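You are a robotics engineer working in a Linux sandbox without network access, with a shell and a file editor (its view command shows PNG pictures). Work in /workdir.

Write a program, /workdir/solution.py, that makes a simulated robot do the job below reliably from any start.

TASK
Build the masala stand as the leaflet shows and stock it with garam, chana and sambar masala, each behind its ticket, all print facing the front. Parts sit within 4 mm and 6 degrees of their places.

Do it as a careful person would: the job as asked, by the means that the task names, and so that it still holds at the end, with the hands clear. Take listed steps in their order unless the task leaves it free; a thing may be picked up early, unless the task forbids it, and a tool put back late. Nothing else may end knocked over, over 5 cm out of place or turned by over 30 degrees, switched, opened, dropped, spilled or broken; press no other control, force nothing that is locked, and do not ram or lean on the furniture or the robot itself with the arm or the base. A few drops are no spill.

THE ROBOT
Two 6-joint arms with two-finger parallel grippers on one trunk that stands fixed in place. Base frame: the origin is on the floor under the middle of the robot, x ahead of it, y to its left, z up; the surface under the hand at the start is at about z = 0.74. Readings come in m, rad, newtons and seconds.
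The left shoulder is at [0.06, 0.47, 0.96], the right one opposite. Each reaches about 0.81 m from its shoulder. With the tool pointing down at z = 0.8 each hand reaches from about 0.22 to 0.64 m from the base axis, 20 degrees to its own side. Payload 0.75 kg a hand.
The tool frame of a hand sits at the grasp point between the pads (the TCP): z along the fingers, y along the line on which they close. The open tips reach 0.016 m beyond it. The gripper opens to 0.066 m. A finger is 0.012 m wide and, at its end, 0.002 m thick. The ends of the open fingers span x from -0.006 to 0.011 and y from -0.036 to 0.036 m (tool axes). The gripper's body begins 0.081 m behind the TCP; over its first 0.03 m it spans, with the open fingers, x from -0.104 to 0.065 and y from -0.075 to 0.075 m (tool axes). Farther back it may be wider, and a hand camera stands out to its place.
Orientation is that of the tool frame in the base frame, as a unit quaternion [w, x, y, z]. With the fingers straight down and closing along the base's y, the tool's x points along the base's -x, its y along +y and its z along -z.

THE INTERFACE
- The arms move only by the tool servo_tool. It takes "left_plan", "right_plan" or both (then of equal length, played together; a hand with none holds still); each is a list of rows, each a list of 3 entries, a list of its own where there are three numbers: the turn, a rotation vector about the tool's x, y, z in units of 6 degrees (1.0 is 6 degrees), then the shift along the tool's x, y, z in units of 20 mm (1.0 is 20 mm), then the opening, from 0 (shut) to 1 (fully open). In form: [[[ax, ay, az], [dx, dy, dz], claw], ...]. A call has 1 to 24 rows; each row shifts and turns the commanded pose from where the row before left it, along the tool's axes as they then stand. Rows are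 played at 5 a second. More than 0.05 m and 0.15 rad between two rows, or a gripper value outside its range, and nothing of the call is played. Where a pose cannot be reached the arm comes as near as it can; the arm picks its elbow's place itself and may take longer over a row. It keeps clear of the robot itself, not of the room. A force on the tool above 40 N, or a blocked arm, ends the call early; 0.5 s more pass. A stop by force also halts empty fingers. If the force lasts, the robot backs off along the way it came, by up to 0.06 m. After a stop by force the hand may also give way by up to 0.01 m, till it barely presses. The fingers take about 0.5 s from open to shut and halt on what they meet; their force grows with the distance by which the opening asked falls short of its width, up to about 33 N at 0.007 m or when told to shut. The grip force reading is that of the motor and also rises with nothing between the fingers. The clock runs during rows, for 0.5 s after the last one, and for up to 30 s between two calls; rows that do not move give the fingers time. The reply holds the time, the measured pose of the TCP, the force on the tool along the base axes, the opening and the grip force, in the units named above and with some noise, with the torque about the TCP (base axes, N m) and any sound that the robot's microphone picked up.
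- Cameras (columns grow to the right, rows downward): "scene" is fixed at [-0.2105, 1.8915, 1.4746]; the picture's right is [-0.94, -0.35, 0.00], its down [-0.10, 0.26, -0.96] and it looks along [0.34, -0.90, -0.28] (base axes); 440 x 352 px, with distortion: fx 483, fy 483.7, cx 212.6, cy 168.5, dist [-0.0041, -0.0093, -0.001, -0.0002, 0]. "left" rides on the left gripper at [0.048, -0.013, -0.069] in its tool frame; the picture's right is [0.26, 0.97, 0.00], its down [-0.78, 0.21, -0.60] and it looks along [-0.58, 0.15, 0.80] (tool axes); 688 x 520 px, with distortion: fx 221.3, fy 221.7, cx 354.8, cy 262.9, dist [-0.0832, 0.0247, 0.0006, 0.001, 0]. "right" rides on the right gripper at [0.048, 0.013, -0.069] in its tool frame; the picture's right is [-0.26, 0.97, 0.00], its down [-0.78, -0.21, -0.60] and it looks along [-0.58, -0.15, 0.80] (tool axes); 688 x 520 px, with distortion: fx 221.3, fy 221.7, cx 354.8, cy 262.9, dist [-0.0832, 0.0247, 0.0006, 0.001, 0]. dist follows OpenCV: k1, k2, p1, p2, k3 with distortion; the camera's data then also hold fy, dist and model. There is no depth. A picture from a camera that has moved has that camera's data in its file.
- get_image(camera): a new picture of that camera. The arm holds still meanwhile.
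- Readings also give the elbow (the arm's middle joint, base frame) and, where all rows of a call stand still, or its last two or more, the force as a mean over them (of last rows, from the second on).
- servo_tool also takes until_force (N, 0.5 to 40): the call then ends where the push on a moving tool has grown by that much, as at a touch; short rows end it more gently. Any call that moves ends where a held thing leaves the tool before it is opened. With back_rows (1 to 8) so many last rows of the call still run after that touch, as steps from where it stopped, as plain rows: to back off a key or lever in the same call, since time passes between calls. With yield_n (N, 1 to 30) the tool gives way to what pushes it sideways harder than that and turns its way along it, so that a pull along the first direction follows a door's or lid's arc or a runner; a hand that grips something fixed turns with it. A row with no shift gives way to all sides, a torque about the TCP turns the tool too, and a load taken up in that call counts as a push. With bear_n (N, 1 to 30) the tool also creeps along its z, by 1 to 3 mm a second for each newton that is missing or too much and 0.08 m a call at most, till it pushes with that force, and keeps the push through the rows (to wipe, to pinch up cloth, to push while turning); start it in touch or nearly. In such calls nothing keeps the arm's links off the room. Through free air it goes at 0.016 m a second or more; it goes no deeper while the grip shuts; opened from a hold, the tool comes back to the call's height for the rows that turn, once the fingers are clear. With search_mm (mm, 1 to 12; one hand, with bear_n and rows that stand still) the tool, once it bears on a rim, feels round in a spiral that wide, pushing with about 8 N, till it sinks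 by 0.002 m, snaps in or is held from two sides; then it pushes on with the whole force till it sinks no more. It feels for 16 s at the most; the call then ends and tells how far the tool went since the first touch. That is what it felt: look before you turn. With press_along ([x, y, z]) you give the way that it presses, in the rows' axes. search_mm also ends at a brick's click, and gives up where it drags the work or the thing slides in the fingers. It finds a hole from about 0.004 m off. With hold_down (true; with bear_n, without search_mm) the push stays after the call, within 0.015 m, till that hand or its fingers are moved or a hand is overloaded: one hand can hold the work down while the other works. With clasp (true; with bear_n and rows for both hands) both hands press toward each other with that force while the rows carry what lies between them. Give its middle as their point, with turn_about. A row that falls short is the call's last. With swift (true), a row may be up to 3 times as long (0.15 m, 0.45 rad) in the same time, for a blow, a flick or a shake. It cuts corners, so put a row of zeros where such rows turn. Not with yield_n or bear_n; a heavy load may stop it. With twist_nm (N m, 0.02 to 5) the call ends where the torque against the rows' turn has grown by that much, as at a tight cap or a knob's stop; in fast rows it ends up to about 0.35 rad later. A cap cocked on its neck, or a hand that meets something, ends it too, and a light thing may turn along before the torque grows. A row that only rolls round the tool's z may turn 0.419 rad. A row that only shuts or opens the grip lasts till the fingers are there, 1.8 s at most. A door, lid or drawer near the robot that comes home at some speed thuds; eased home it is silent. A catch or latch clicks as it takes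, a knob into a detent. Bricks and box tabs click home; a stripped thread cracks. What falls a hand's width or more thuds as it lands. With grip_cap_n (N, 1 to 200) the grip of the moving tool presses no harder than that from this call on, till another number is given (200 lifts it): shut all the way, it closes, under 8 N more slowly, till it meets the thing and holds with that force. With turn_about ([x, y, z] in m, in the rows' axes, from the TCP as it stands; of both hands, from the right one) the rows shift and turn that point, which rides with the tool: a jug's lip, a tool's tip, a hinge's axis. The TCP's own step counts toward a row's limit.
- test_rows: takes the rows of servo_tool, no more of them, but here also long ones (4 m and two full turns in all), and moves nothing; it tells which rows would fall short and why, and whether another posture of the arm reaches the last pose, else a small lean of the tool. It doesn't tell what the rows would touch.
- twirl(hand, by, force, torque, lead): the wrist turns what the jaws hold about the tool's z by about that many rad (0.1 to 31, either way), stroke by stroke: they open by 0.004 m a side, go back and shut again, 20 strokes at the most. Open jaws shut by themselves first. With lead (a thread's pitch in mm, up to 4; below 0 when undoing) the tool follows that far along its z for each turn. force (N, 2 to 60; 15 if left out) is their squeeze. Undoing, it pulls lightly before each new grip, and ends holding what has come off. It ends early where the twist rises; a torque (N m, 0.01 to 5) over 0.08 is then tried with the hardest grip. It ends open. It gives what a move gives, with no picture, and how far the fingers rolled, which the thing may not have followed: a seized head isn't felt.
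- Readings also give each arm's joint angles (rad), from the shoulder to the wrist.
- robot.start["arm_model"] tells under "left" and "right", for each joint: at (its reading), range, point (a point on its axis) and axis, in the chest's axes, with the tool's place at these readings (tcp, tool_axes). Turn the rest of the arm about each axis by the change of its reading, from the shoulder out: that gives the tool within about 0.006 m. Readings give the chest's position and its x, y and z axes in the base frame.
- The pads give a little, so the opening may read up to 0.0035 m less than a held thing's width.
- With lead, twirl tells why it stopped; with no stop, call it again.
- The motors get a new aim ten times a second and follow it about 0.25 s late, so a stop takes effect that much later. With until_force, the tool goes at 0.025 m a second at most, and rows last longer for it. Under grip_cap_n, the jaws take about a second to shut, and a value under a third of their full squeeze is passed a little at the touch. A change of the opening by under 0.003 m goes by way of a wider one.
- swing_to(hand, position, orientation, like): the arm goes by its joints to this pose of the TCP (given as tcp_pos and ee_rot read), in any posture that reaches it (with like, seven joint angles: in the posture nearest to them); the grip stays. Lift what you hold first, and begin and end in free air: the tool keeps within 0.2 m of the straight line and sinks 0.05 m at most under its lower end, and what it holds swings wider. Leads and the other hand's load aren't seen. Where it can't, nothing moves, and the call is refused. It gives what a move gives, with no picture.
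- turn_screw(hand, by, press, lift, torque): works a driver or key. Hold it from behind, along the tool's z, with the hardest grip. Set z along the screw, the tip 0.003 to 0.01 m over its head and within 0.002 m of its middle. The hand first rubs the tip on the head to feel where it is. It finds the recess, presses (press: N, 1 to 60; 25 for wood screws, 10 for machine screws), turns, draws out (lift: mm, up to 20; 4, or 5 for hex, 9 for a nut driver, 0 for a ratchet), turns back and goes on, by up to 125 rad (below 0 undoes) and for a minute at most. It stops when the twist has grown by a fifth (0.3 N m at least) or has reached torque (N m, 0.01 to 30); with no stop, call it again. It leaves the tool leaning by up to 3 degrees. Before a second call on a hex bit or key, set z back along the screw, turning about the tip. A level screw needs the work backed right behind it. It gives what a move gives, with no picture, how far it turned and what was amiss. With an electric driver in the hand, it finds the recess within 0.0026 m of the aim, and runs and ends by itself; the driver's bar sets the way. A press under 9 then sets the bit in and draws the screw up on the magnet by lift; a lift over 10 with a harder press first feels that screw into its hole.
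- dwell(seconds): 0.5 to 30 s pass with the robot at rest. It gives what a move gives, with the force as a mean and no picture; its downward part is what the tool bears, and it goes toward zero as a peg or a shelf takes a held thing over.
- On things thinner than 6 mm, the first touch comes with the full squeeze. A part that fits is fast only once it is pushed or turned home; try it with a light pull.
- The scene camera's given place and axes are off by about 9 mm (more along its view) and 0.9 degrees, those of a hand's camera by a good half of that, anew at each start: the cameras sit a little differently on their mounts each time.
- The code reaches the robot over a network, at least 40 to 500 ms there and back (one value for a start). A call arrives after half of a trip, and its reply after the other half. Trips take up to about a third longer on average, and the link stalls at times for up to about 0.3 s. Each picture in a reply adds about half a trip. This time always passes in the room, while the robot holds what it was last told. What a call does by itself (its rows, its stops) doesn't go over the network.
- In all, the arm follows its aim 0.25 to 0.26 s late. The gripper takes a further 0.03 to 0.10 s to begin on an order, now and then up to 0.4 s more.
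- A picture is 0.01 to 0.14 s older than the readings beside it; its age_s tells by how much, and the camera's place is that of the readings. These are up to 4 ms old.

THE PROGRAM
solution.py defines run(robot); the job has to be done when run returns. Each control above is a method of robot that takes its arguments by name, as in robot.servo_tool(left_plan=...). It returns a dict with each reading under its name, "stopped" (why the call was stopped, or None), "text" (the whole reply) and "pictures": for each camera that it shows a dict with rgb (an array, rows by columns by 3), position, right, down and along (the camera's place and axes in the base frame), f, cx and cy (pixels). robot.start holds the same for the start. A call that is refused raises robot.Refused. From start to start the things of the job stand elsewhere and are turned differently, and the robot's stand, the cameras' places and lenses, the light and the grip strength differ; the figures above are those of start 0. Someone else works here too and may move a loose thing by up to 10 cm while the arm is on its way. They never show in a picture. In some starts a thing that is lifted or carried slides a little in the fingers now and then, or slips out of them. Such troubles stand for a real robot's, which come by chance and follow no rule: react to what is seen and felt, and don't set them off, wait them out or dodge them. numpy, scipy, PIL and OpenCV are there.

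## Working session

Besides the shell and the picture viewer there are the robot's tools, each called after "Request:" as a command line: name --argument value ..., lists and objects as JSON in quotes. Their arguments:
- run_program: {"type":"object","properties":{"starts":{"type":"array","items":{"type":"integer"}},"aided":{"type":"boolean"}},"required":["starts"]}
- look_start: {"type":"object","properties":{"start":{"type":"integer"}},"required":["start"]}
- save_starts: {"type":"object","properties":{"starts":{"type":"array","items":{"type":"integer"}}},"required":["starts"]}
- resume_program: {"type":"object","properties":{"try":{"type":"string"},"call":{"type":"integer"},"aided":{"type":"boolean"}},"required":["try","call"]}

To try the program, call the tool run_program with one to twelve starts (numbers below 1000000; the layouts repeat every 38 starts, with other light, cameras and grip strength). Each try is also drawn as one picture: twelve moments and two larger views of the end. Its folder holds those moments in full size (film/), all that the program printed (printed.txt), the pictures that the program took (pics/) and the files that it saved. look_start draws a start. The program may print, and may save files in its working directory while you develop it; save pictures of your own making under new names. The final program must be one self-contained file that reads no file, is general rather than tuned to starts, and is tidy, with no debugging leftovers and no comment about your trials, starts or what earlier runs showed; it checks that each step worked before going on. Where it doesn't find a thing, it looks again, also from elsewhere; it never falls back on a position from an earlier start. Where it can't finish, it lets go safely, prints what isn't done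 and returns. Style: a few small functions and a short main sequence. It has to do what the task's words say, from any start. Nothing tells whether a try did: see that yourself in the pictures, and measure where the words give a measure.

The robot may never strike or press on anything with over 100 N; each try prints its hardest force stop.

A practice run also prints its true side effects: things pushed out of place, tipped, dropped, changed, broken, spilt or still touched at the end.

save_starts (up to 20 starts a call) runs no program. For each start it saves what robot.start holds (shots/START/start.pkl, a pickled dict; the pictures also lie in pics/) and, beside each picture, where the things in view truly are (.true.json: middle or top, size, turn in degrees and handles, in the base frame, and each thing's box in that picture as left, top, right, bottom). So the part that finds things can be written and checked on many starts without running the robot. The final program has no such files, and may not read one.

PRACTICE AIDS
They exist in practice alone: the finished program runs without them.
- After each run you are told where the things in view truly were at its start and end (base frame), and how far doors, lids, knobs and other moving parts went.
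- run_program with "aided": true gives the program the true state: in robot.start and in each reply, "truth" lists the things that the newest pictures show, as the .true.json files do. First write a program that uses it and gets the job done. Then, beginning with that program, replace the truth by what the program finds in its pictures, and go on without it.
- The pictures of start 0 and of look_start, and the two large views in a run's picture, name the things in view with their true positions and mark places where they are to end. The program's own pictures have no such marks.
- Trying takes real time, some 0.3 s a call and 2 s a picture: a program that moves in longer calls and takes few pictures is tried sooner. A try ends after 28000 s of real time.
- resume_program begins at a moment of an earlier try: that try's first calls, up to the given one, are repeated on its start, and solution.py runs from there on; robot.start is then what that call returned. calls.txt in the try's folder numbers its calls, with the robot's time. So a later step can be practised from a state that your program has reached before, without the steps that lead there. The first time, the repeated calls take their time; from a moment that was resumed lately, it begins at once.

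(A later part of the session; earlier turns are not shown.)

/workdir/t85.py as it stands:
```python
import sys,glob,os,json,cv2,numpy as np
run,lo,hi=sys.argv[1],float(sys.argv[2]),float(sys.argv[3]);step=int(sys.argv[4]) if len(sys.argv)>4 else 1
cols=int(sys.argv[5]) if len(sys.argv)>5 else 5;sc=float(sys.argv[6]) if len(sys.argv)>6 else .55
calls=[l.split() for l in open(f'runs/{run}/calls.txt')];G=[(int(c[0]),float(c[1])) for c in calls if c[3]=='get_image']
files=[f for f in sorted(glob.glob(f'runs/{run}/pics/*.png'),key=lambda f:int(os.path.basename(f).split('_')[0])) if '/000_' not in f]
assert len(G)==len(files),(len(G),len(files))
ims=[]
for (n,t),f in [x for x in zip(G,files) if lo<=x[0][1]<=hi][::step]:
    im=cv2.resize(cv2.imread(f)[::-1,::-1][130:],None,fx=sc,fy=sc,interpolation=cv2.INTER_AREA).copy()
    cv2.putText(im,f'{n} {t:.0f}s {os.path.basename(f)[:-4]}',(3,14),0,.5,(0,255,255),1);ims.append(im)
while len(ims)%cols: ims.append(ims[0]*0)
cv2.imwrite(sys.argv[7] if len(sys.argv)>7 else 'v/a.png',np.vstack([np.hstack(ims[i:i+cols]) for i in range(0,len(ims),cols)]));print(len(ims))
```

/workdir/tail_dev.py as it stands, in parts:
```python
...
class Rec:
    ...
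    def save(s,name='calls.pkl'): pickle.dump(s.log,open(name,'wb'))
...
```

View /workdir/v/a.png

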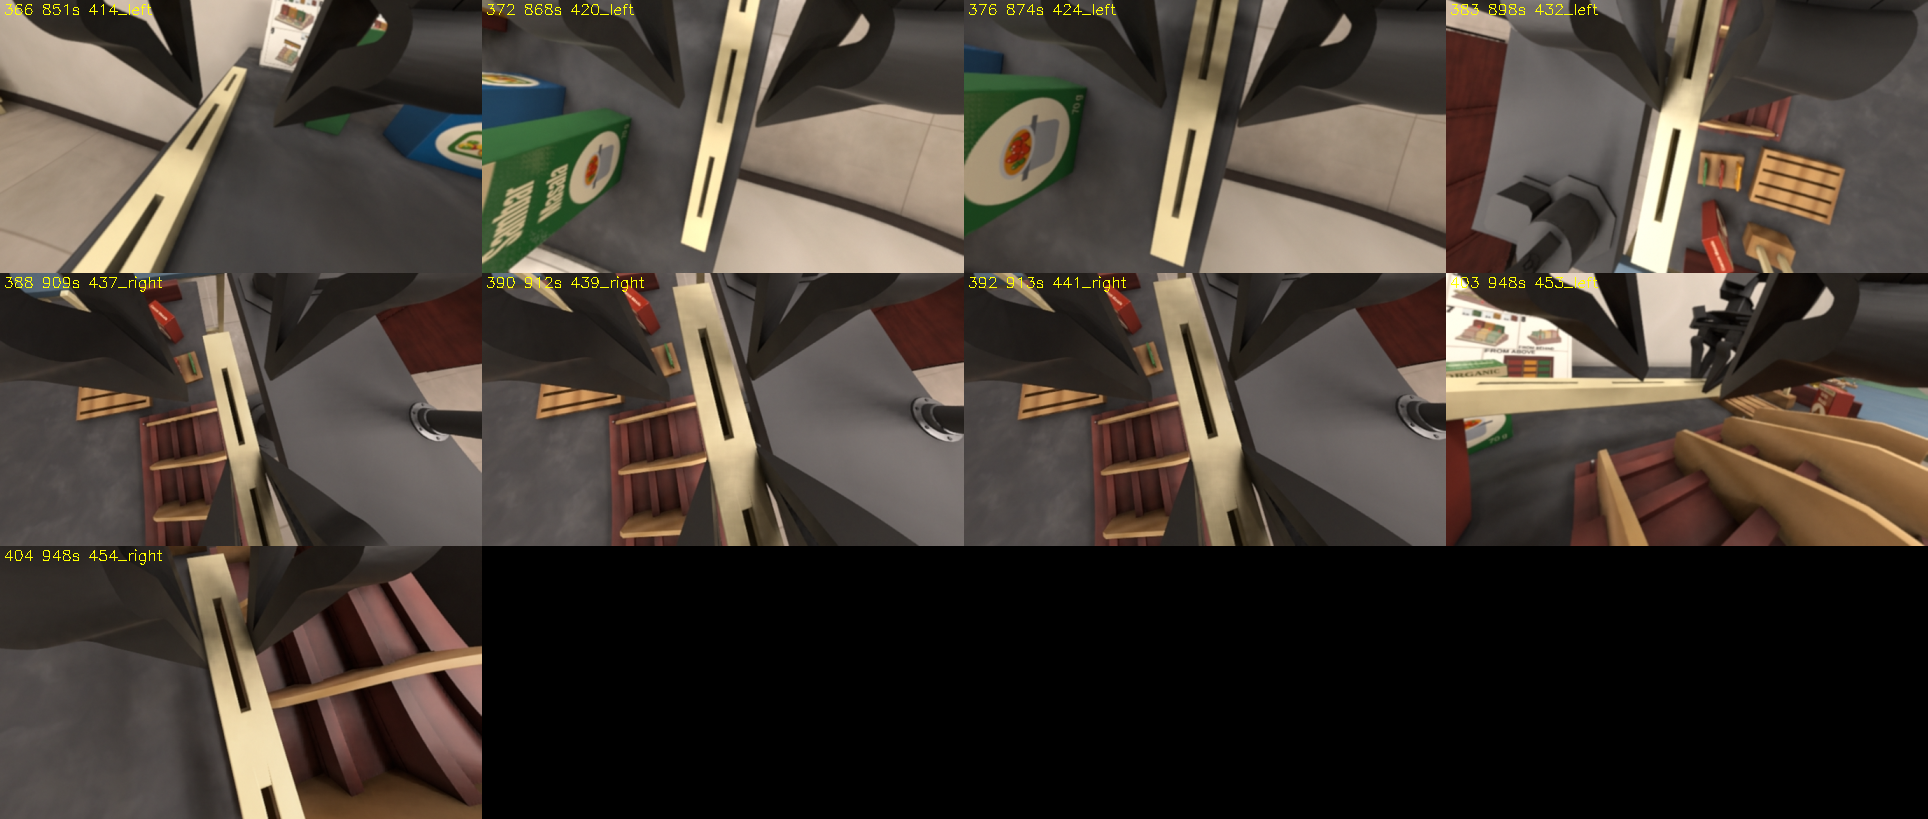

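View /workdir/v/b.png

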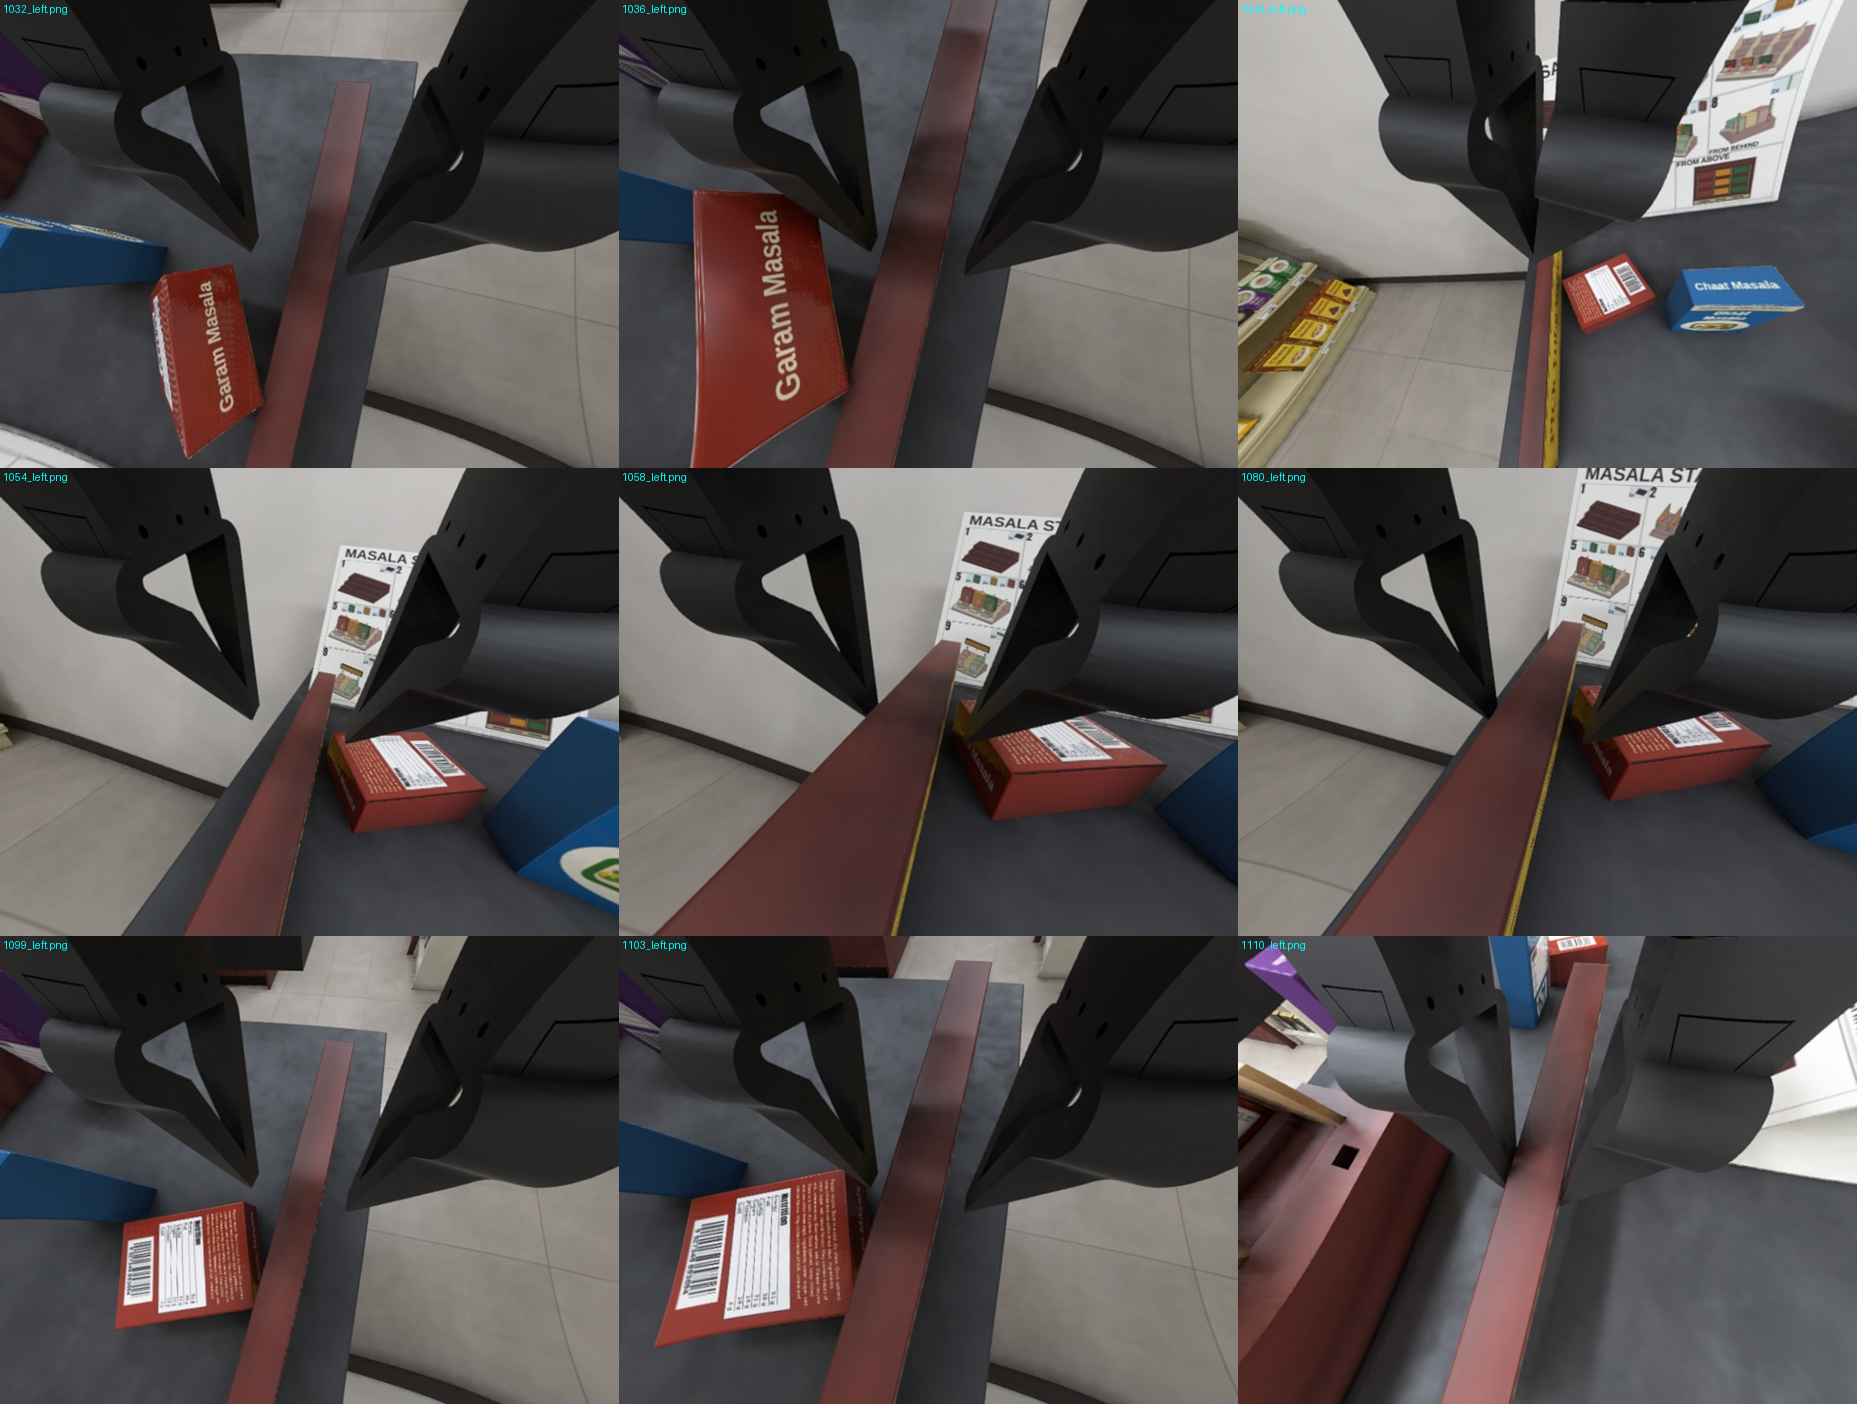

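```bash
cd /workdir; cat src/f_find.py; sed -n 1,173p src/d_view.py | grep -v '^$' | sed -n '1,150p'
```

```text
# ---------------------------------------------------------------- finding things

CELL = 0.003
GRID_X, GRID_Y = np.arange(0.12, 1.0, CELL), np.arange(-0.87, 0.87, CELL)
# For each kind: its shape, its colour, and the height at which a cut through it shows that colour from all sides.
KINDS = {"base": (BASE, "maroon", 0.05), "sign": (SIGN, "maroon", 0.07), "rail": (RAIL, "cream", 0.02),
         "divider rack": (DIVIDER_RACK, "wood", 0.022), "ticket rack": (TICKET_RACK, "wood", 0.02),
         "post rack": (POST_RACK, "wood", 0.04), **{colour: (BOX, colour, 0.11) for colour in (*LANES, "other")}}
RACKED = {"divider rack": ("divider", DIVIDER, [planar(x * MM, 0, 90 * DEG, 0.006) for x in (-54, -18, 18, 54)]),
          "ticket rack": ("ticket", TICKET, [shift(0, y * MM, 0.006) for y in (-40, 0, 40)]),
          "post rack": ("post", POST, [shift(0, y * MM, 0.006) for y in (-25, 25)])}
# Points that are printed on a thing's front, points to compare them with, and a weighing of their colours that passes a bar where there is print.
PRINTS = {BOX: (block(range(-30, 31, 6), [-19], (100, 103, 106)), block((-30, -27, 27, 30), [-19], (56, 60, 64, 68)), (2, 0, 3), -0.3),
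          TICKET: (block(range(-12, 13, 3), [-2], (20, 24, 28)), block((-26, -23, 23, 26), [-2], (20, 25, 30)), (0, 0, 12), 1),
          SIGN: (block(range(-120, 121, 20), [-12], (15, 55)), block(range(-120, 121, 20), [0], [70]), (0, 4, -4), 1.1)}


def on_chart(points):
    """Where points lie on a map of the table, as column and row."""
    return (points[..., 1::-1] - (GRID_Y[0], GRID_X[0])) / CELL


def votes(views, colour, height, scene=()):
    """A map of the level at this height: the share of the views in which each cell has the colour."""
    cells = np.stack(np.meshgrid(GRID_X, GRID_Y, [TABLE + height], indexing="ij"), -1)[:, :, 0]
    yes, seen = np.zeros((2, *cells.shape[:2]), np.float32)
    for view in views:
        rays = cells - view.camera[:3, 3]
        steep = (-rays[..., 2] / np.linalg.norm(rays, axis=2) - 0.35).clip(0)
        pixels = view.project(cells)
        weight = steep * view.shows(pixels)
        yes += weight * sample(view.coloured(colour), pixels)
        seen += weight
    for thing in scene:
        if thing.pose[2, 3] + thing.shape.high[2] > TABLE + height - 0.03:
            outline = on_chart(apply(thing.pose, thing.shape.corners))
            cv2.fillConvexPoly(yes, cv2.convexHull(outline.round().astype(np.int32)), 0)
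    return yes / (seen + 0.03)


def candidates(views, kind, scene, count):
    """Poses at which a patch of the kind's colour and size lies, likeliest first."""
    shape, colour, height = KINDS[kind]
    chart = cv2.morphologyEx(votes(views, colour, height, scene), cv2.MORPH_CLOSE, np.ones((7, 7) if kind in RACKED else (5, 5)))
    half = shape.high[:2]
    line = np.arange(-(size := int((np.hypot(*half) + 0.012) / CELL)), size + 1) * CELL
    score = way = np.zeros_like(chart)
    for angle in np.arange(0, 180, 3 if half[0] > 0.1 else 6) * DEG:
        local = np.stack(np.meshgrid(line, line, indexing="ij"), -1) @ turn(2, angle)[:2, :2]
        outside = (np.abs(local) - half).max(2)
        inner, ring = outside < 0, (outside > 0.003) & (outside < 0.012)
        match = cv2.filter2D(chart, -1, np.float32(inner / inner.sum() - 0.6 * ring / ring.sum()))
        score, way = np.maximum(score, match), np.where(match > score, angle, way)
    for _ in range(count):
        i, j = np.unravel_index(score.argmax(), score.shape)
        if score[i, j] < 0.15:
            return
        yield planar(GRID_X[i], GRID_Y[j], way[i, j])
        score[np.hypot(GRID_X[:, None] - GRID_X[i], GRID_Y - GRID_Y[j]) < 0.035] = 0


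def pin_down(thing, views, scene, reach, turns):
    """Settles a thing, with what rides on it, from a rough pose; returns how well it fits the pictures."""
    views = sorted(views, key=lambda view: -len(view.edge_points(thing, [])[0]))[:5]
    thing.put(scan(thing, views, scene, reach, 0.0015, np.array(turns) * DEG, 4)[0], thing.carrier)
    hits = adjust(views, dict.fromkeys(thing.group(scene), FIXED) | {thing: ON_TABLE}, scene, (3, 2, 2, 1.5))
    return np.mean([share(hit) for member, hit in hits.items() if member is thing or len(hit) > 25])


def tint(thing, views, scene, colour):
    """How much of the rim of a thing's top shows this colour."""
    points = apply(thing.pose, block((-0.8, -0.4, 0, 0.4, 0.8), (-0.7, 0.7), (1,)) / MM * thing.shape.high)
    hits = [sample(view.coloured(colour), view.project(points))[view.visible(points, scene)] for view in views]
    return np.concatenate(hits + [[0]]).mean()


def confirm(thing, views, scene, wide):
    """Settles a thing near its rough pose; returns how well it fits, or 0 unless the pictures and the other things bear it out."""
    reach, sway = (0.033, 33) if wide else (0.012, 6)
    turns = [a + b for a in ((0, 180) if thing.shape is DIVIDER_RACK else (0,)) for b in range(-sway, sway + 1, 3)]
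    fit = pin_down(thing, views, scene, reach, turns)
    others = [other for other in scene if not other.rides(thing)]
    overlaps = Obstacles(others).gap([(thing.shape, thing.pose)]) < -0.002
    repeats = any(np.linalg.norm((other.pose - thing.pose)[:3, 3]) < 0.015 for other in others)
    return fit * (fit > 0.6 and not overlaps and not repeats and tint(thing, views, scene, KINDS[thing.name][1]) > 0.15)


def discover(views, kind, scene, wanted, wide):
    """Adds to the scene up to so many things of a kind that the views show."""
    for pose in candidates(views, kind, scene, wanted + (5 if wide else 2)):
        group = [Thing(kind, KINDS[kind][0], pose)]
        if kind in RACKED:
            name, shape, seats = RACKED[kind]
            group += [Thing(name, shape, seat, group[0]) for seat in seats]
        if confirm(group[0], views, scene + group, wide):
            scene += group
            wanted -= 1
            if not wanted:
                return


def relocate(thing, views, scene):
    """Finds a thing that has been moved over the table, taking it to be turned as little as can be."""
    old = thing.pose
    found = [pose for pose in candidates(views, thing.name, [other for other in scene if not other.rides(thing)], 4)
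             if np.linalg.norm(pose[:2, 3] - old[:2, 3]) < 0.25]
    for wide in (False, True):
        fits = [(0, old)]
        for pose in [old] + found:
            thing.local = pose @ turn(2, np.pi * (pose[:3, 0] @ old[:3, 0] < 0))
            fits.append((confirm(thing, views, scene, wide), thing.local))
        fit, thing.local = max(fits, key=lambda option: option[0])
        if fit:
            return True
    return False


def faces(thing, views, scene):
    """For each sight of a broad face: how plainly it shows (below zero for the back), and its colours where print would be and beside."""
    marked, plain = PRINTS[thing.shape][:2]
    for view, side in itertools.product(views, (1, -1)):
        pose = thing.pose @ turn(2, (1 - side) * np.pi / 2)
        ray = view.camera[:3, 3] - apply(pose, marked.mean(0))
        if -ray @ pose[:3, 1] > 0.15 * np.linalg.norm(ray):
            groups = [points[view.visible(points, scene)] for points in (apply(pose, marked), apply(pose, plain))]
            if min(map(len, groups)) > 3:
                colours = [sample(view.rgb, view.project(points)).mean(0) / view.arm.white for points in groups]
                yield -side * ray @ pose[:3, 1] / (ray @ ray), *[colour / colour.max() for colour in colours]


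def facing(thing, views, scene):
    """Above zero as far as the views show print on the thing's front, below as far as on its back."""
    change, bar = PRINTS[thing.shape][2:]
    return sum(weight * np.clip((marked - plain) @ change - bar, -1, 1) for weight, marked, plain in faces(thing, views, scene))


def centre_sign(sign, views, scene):
    """Slides the sign along its length till its print ends where the yellow does; edges alone mistake the print's frame for its end."""
    line, slides, weights = np.arange(-14, 14, 0.25), [0], [0.05]
    for view, end, z in itertools.product(views, (1, -1), (15, 25, 35, 45, 55)):
        points = apply(sign.pose, block(end * (152 + line), [-12], [z]))
        if view.visible(points, scene).all():
            pixels = view.project(points)
            falls = np.correlate(sample(view.rgb, pixels) / view.arm.white @ (0, 1, -1), np.repeat((1, -1), 12) / 12)
            slides.append(end * line[falls.argmax() + 12] * MM)
            weights.append((falls.max() > 0.1) * (falls.max() * np.linalg.norm(pixels[-1] - pixels[0]) / np.ptp(line)) ** 2)
    sign.local = sign.local @ shift(x=np.average(slides, weights=weights))


def greenness(thing, views, scene):
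    red, green, _ = sum(abs(weight) * plain for weight, _, plain in faces(thing, views, scene))
    return green / red


def find_table(views, scene):
    corners = np.concatenate([apply(thing.pose, thing.shape.corners) for thing in scene])
    table = Thing("table", TABLE_TOP, planar(corners[:, 0].min() + 0.32, (corners[:, 1].min() + corners[:, 1].max()) / 2, 0))
    table.local = scan(table, views, scene, 0.12, 0.004, np.arange(-2, 3) * DEG, 5)[0]
    adjust(views, {table: ON_TABLE}, scene, (6, 4, 3, 2))
    return table


# ---------------------------------------------------------------- pictures
# One finger, in mm from the middle of its pad: straight edges of its outline, and points around it.
FINGER_EDGES = np.array([[(-4.2, 0.8, 9.2), (-24.9, 6.5, -49.0)], [(8.8, 4.0, 10.5), (18.0, 24.3, -35.8)],
                         [(0.4, 0.1, 14.9), (5.6, 0.2, 15.2)], [(-19.2, 7.9, -66.7), (-19.2, 7.9, -76.9)]]) * MM
FINGER_PARTS = np.array([
    [(-2, -1, 17), (7, -1, 17), (10, 5, 12), (-26, 5, -49), (-21, 7, -79), (20, 26, -34), (31, 6, -52), (18, 7, -79)],
    [(31, 6, -52), (31, 21, -51), (25, 32, -44), (17, 33, -34), (21, 6, -29), (18, 31, -79), (18, 7, -79), (-21, 7, -79)]]) * MM
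# Ranges of hue, saturation and brightness, all against the colour of the wall; and for colours that glare washes out, theirs then.
COLOURS = {"maroon": [(-15, 12), (0.2, 0.57), (0.2, 0.9)], "wood": [(22, 39), (0.25, 0.72), (0.2, 1.1)],
           "cream": [(45, 230), (0.02, 0.3), (0.9, 2)], "garam": [(-10, 15), (0.55, 1), (0.3, 2)],
           "chana": [(35, 60), (0.5, 1), (0.4, 2)], "sambar": [(105, 155), (0.3, 1), (0.15, 2)],
           "other": [(170, 300), (0.35, 1), (0.3, 2)], "table": [(-60, 300), (0, 0.22), (0.12, 0.68)]}
IN_GLARE = {"garam": [(-15, 20), (0.35, 1), (1, 2)], "chana": [(42, 72), (0.3, 1), (0.9, 2)]}
def both_fingers(points, width):
    points = points + (0, width / 2, 0)
    return np.stack([points, points * (1, -1, 1)])
@functools.cache
def finger_shape(width_mm):
    return Shape(*both_fingers(FINGER_PARTS, width_mm * MM).reshape(4, -1, 3))
class View:
    """A picture from a hand's camera, and where it was taken."""
    def __init__(self, arm, picture, width):
        self.arm, self.rgb, self.width = arm, picture["rgb"], width
        self.lens = [picture[key] for key in ("f", "fy", "cx", "cy", "dist")]
        given = shift(*picture["position"])
        given[:3, :3] = np.c_[picture["right"], picture["down"], picture["along"]]
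        self.q = arm.backward(from_vector(to_vector(given)) @ inv(arm.given_mount))
        self.drift, self.slack = np.eye(4), np.zeros(6)
        self.free = np.zeros(self.rgb.shape[:2], np.uint8)
        self.free[4:-80, 4:-4] = 1
        for finger in apply(inv(arm.mount), both_fingers(FINGER_PARTS, width)).reshape(4, -1, 3):
            outline = cv2.convexHull(self.pixels(finger).clip(-4000, 4000).astype(np.int32))
            cv2.fillConvexPoly(self.free, outline, 0)
        self.place()
    def place(self):
        self.camera = self.drift @ self.arm.camera_pose(self.q) @ from_vector(self.slack)
    def pixels(self, points):
        """Where points, given in the camera's axes, show in the picture."""
        fx, fy, cx, cy, (k1, k2, p1, p2, k3) = self.lens
        depth = np.maximum(points[..., 2], 0.002)
        x, y = points[..., 0] / depth, points[..., 1] / depth
        r = np.minimum(x * x + y * y, 6)
        bulge = 1 + r * (k1 + r * (k2 + r * k3))
        return np.stack([fx * (x * bulge + 2 * p1 * x * y + p2 * (r + 2 * x * x)) + cx,
                         fy * (y * bulge + 2 * p2 * x * y + p1 * (r + 2 * y * y)) + cy], -1)
    def project(self, points):
        return self.pixels(apply(inv(self.camera), points))
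    def shows(self, pixels):
        return sample(self.free, pixels, cv2.INTER_NEAREST) > 0
    def visible(self, points, things):
        """Which of the points are neither behind a finger nor behind one of the things."""
        pixels, eye = self.project(points), self.camera[:3, 3]
        seen = ((pixels > 4) & (pixels < np.subtract(self.free.shape[::-1], (5, 80)))).all(1)
        fingers = Thing("fingers", finger_shape(round(self.width / MM)), self.camera @ inv(self.arm.mount))
        for thing in [fingers] + [thing for thing in things if thing.name != self.arm.name]:
            back = inv(thing.pose)
            seen[seen] = ~thing.shape.hides(apply(back, eye), apply(back, points[seen]))
        return seen
    def find_edges(self, pixels, normals, radius):
        """How far along each normal the likeliest edge lies, and whether there is one."""
        steps = np.arange(-radius - 1, radius + 1.1, 0.5)
        line = pixels[:, None] + steps[:, None] * normals[:, None]
        aside = (normals[:, ::-1] * (1, -1))[:, None]
        profile = (sample(self.smooth, line + aside) + sample(self.smooth, line - aside)) / 2
        slope = np.linalg.norm(profile[:, 2:] - profile[:, :-2], axis=2)
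        before, here, after = slope[:, :-2], slope[:, 1:-1], slope[:, 2:]
        peaks = (here >= before) & (here > after) & (here > 3)
        merit = peaks * np.sqrt(np.minimum(here, 25)) * np.exp(-(steps[2:-2] / radius) ** 2)
        best = np.arange(len(merit)), merit.argmax(1)
        fine = 0.25 * (before - after)[best] / np.minimum((before - 2 * here + after)[best], -1e-6)
        return steps[2:-2][best[1]] + fine.clip(-0.25, 0.25), peaks.any(1)
    def edge_rates(self, points, ways):
        """For edge points: how a small motion moves each across its edge, its pixel, and the edge's normal there."""
        pixels = self.project(points)
        rates = np.stack([self.project(points + 1e-5 * e) - pixels for e in np.eye(3)], -1) / 1e-5
        along = (rates @ ways[..., None])[..., 0]
        normals = along[:, ::-1] * (-1, 1) / (np.linalg.norm(along, axis=1, keepdims=True) + 1e-9)
        pull = (normals[:, None] @ rates)[:, 0]
        return np.c_[pull, np.cross(points, pull)], pixels, normals
    def match(self, points, ways, radius):
        rows, pixels, normals = self.edge_rates(points, ways)
        return (rows, *self.find_edges(pixels, normals, radius))
    @property
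    @functools.lru_cache(10)
    def smooth(self):
        return cv2.GaussianBlur(16 * np.sqrt(self.rgb + np.float32(8)), (0, 0), 0.6)
    def colour_masks(self):
        hsv = cv2.cvtColor(cv2.GaussianBlur(self.rgb, (0, 0), 0.7) / self.arm.white, cv2.COLOR_RGB2HSV)
        hsv[..., 0] = (hsv[..., 0] + 60) % 360 - 60
        within = lambda ranges: np.packbits(cv2.inRange(hsv, *np.float32(ranges).T), axis=1)
        return {colour: within(ranges) | within(IN_GLARE.get(colour, ranges)) for colour, ranges in COLOURS.items()}
    def coloured(self, colour):
        return np.float32(np.unpackbits(self.colour_masks[colour], axis=1, count=self.rgb.shape[1]))
    @property
    @functools.lru_cache(10)
    def edge_distance(self):
        """For each of eight directions, how far each pixel is from an edge that runs that way, in quarter pixels."""
        dx, dy = (cv2.Sobel(self.smooth, cv2.CV_32F, *order) for order in ((1, 0), (0, 1)))
        edges = cv2.Canny(dx.astype(np.int16), dy.astype(np.int16), 14, 28, L2gradient=True) > 0
        way = np.arctan2(-2 * (dx * dy).sum(2), (dy * dy - dx * dx).sum(2)) / (2 * np.pi) * 8
        maps = [cv2.distanceTransform(np.uint8(~edges | (np.abs((way - k + 4) % 8 - 4) > 0.9)), cv2.DIST_L2, 3) for k in range(8)]
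        return np.uint8(np.minimum(maps, 15) * 4 + 0.5)
    def edge_points(self, thing, scene, spacing=5):
        """The visible edge points of a thing, thinned out to about this spacing in pixels."""
        points, ways = apply(thing.pose, thing.shape.edges[0]), thing.shape.edges[1] @ thing.pose[:3, :3].T
        rays = points - self.camera[:3, 3]
        seen_length = np.linalg.norm(np.cross(rays, ways), axis=1) / (rays ** 2).sum(1) * EDGE_STEP * self.lens[0]
        keep = np.flatnonzero(np.diff(np.cumsum(seen_length) // spacing, prepend=-1))
        keep = keep[self.visible(points[keep], {thing, *scene})]
        return points[keep], ways[keep]
def sample(image, pixels, how=cv2.INTER_LINEAR):
    grid = pixels.astype(np.float32).reshape(-1, pixels.shape[-2], 2)
    if pixels.ndim == 2 and len(pixels) > 30000:
        return np.concatenate([sample(image, part, how) for part in np.array_split(pixels, 2)])
    return cv2.remap(image, grid, None, how).reshape(pixels.shape[:-1] + image.shape[2:])
def fit_mount(arm, views):
    """Finds where the camera truly sits on the hand, from the fingers' outline against the wall."""
    parts = [np.linspace(0, 1, n)[:, None] for n in (30, 30, 4, 8)]
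    line = np.concatenate([a + s * (b - a) for (a, b), s in zip(FINGER_EDGES, parts)])
    ways = both_fingers(np.concatenate([(b - a) + 0 * s for (a, b), s in zip(FINGER_EDGES, parts)]), 0).reshape(-1, 3)
    inner_side = np.outer((1, -1), np.repeat((1, 0, 0, 1), [len(s) for s in parts])).ravel()
    outlines = [both_fingers(line, view.width).reshape(-1, 3) for view in views]
    grid = np.array(list(itertools.product(np.arange(-21, 22, 1.5) * MM, repeat=3)))
    cost = 0
    for view, outline in zip(views, outlines):
        grey = cv2.GaussianBlur(view.rgb.max(2), (0, 0), 1)
        dark = grey < 0.45 * np.percentile(grey, 85)
        distance = np.maximum(ndimage.distance_transform_edt(dark), ndimage.distance_transform_edt(~dark))
        nearness = np.float32(12 - distance.clip(0, 12))
        cost += sum(sample(nearness, view.pixels(apply(inv(arm.given_mount), point - grid))) for point in outline[::3])
    mount = shift(*grid[cost.argmax()]) @ arm.given_mount
    prior = np.diag(np.r_[[0.01] * 3, [0.006] * 3] ** -2)
    for radius in (8, 6, 4, 3, 2, 2, 2):
        matrix, target = prior.copy(), prior @ to_vector(inv(mount) @ arm.given_mount)
        for view, outline in zip(views, outlines):
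            view.camera = mount
            rows, offsets, found = view.match(outline, ways, radius)
            rows, open_to_view = -rows @ twist_map(mount), inner_side * mount[1, 3] < view.width / 2 + 0.007
            weights = found * open_to_view / (1 + (3 * offsets / radius) ** 2)
            matrix += rows.T * weights @ rows
            target += rows.T * weights @ offsets
        mount = mount @ from_vector(np.linalg.solve(matrix, target))
    return mount, np.mean((found & (np.abs(offsets) < 1))[open_to_view])
```

```bash
cd /workdir; python - <<'E'
from PIL import Image
import glob
F=sorted(glob.glob('runs/038_start285/film/*.png'))
ims=[Image.open(f).convert('RGB') for f in F[3:]];w,h=ims[0].size;print(w,h)
W=Image.new('RGB',(5*380,2*300))
for i,im in enumerate(ims): W.paste(im.crop((int(.2*w),int(.45*h),int(.55*w),int(.8*h))).resize((380,300),Image.LANCZOS),(i%5*380,i//5*300))
W.save('v/b.png')
E
python t85.py 038_start277 300 445 1 5 .55 v/a.png
```

```text
640 400
25
```

View /workdir/v/b.png

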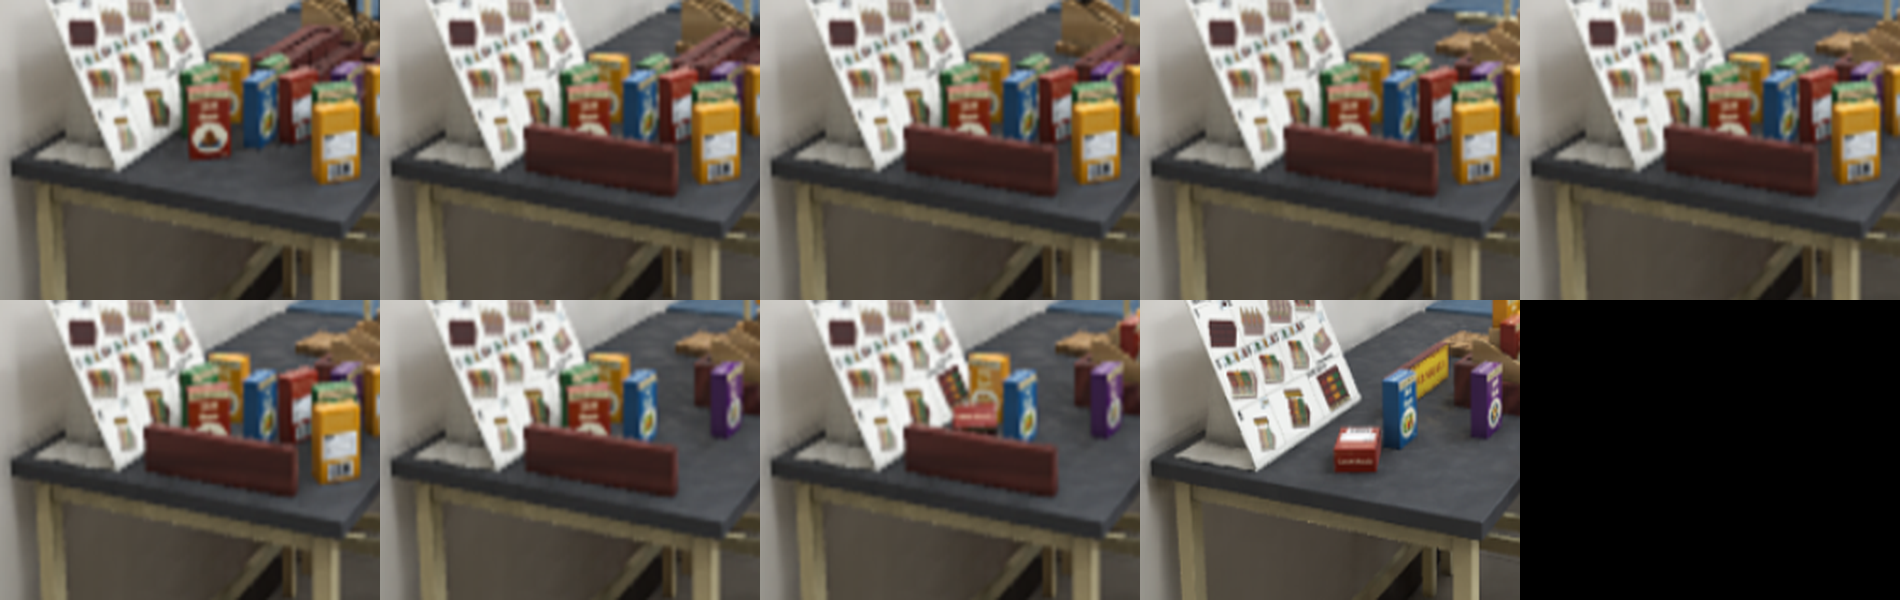

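View /workdir/v/a.png

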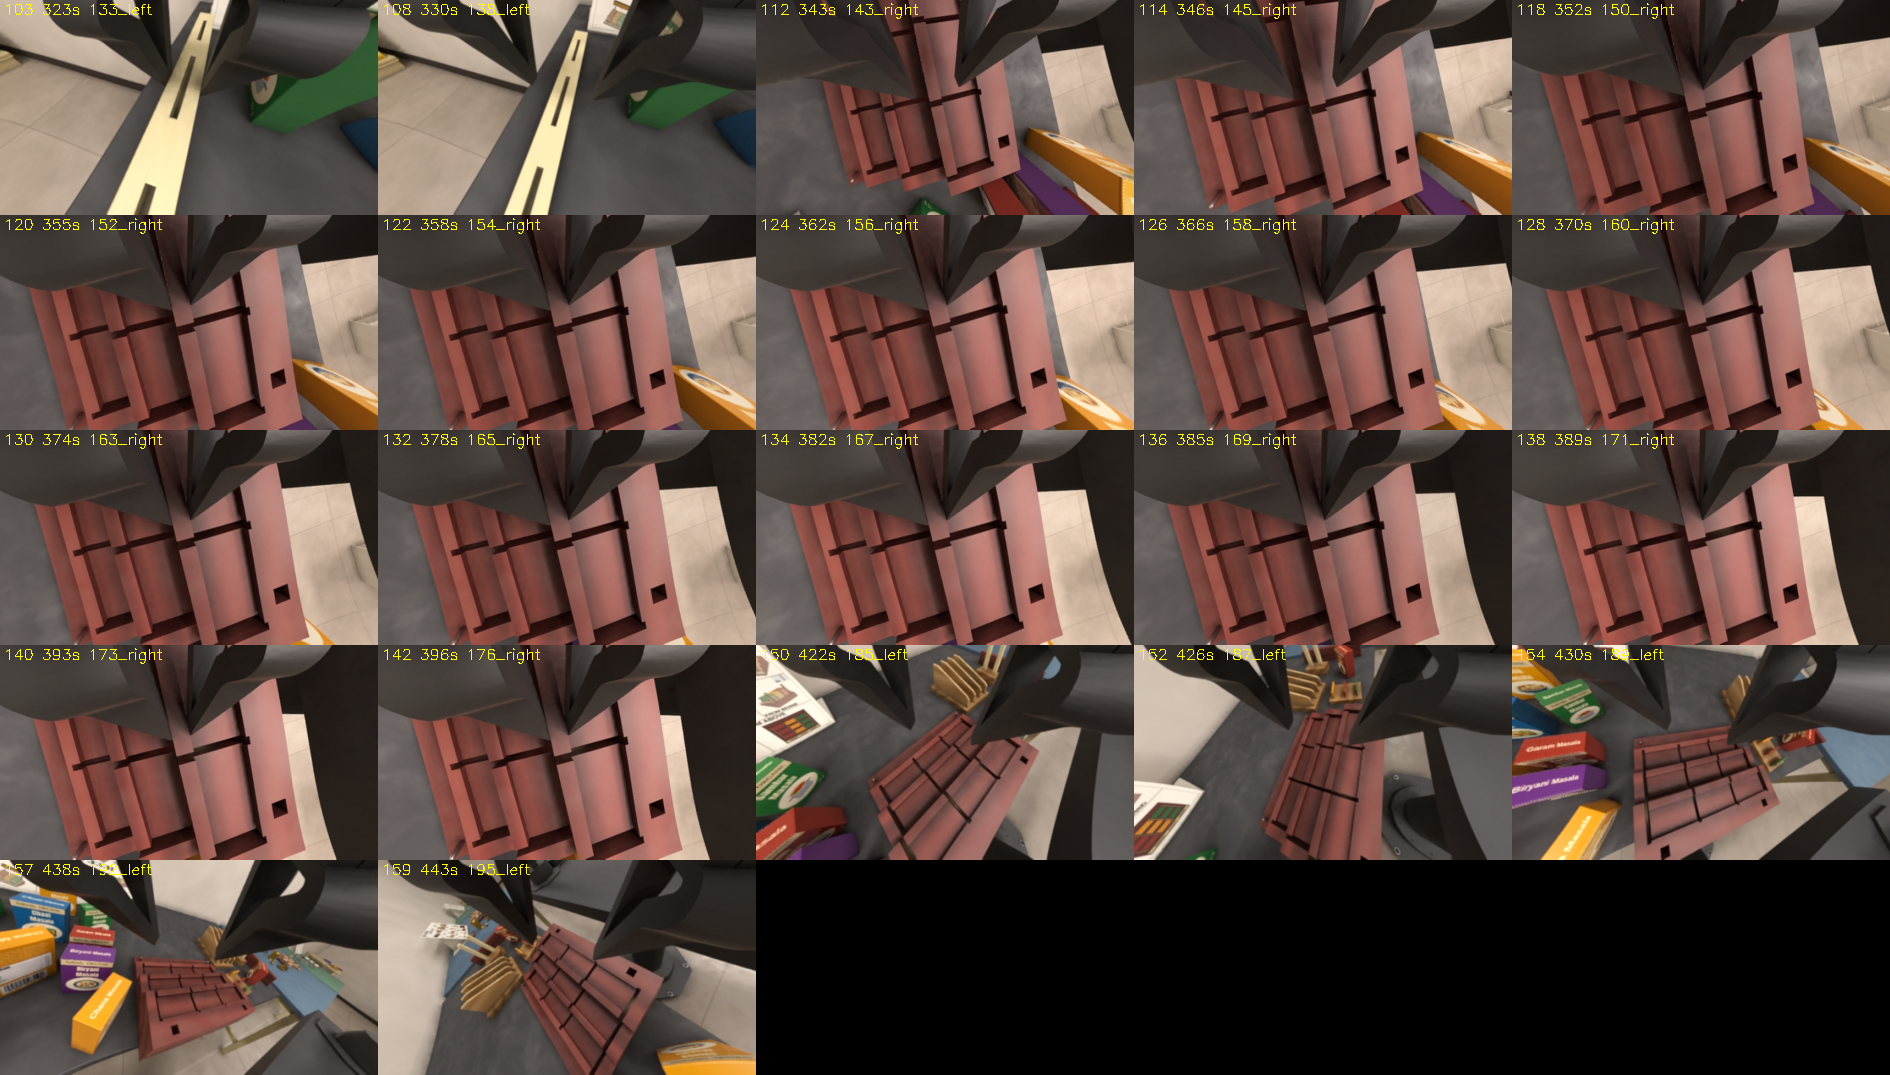

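```bash
cd /workdir; python t85.py 038_start285 1690 1900 1 6 .45 v/a.png; python t85.py 038_start285 860 1130 1 7 .4 v/b.png
```

```text
24
63
```

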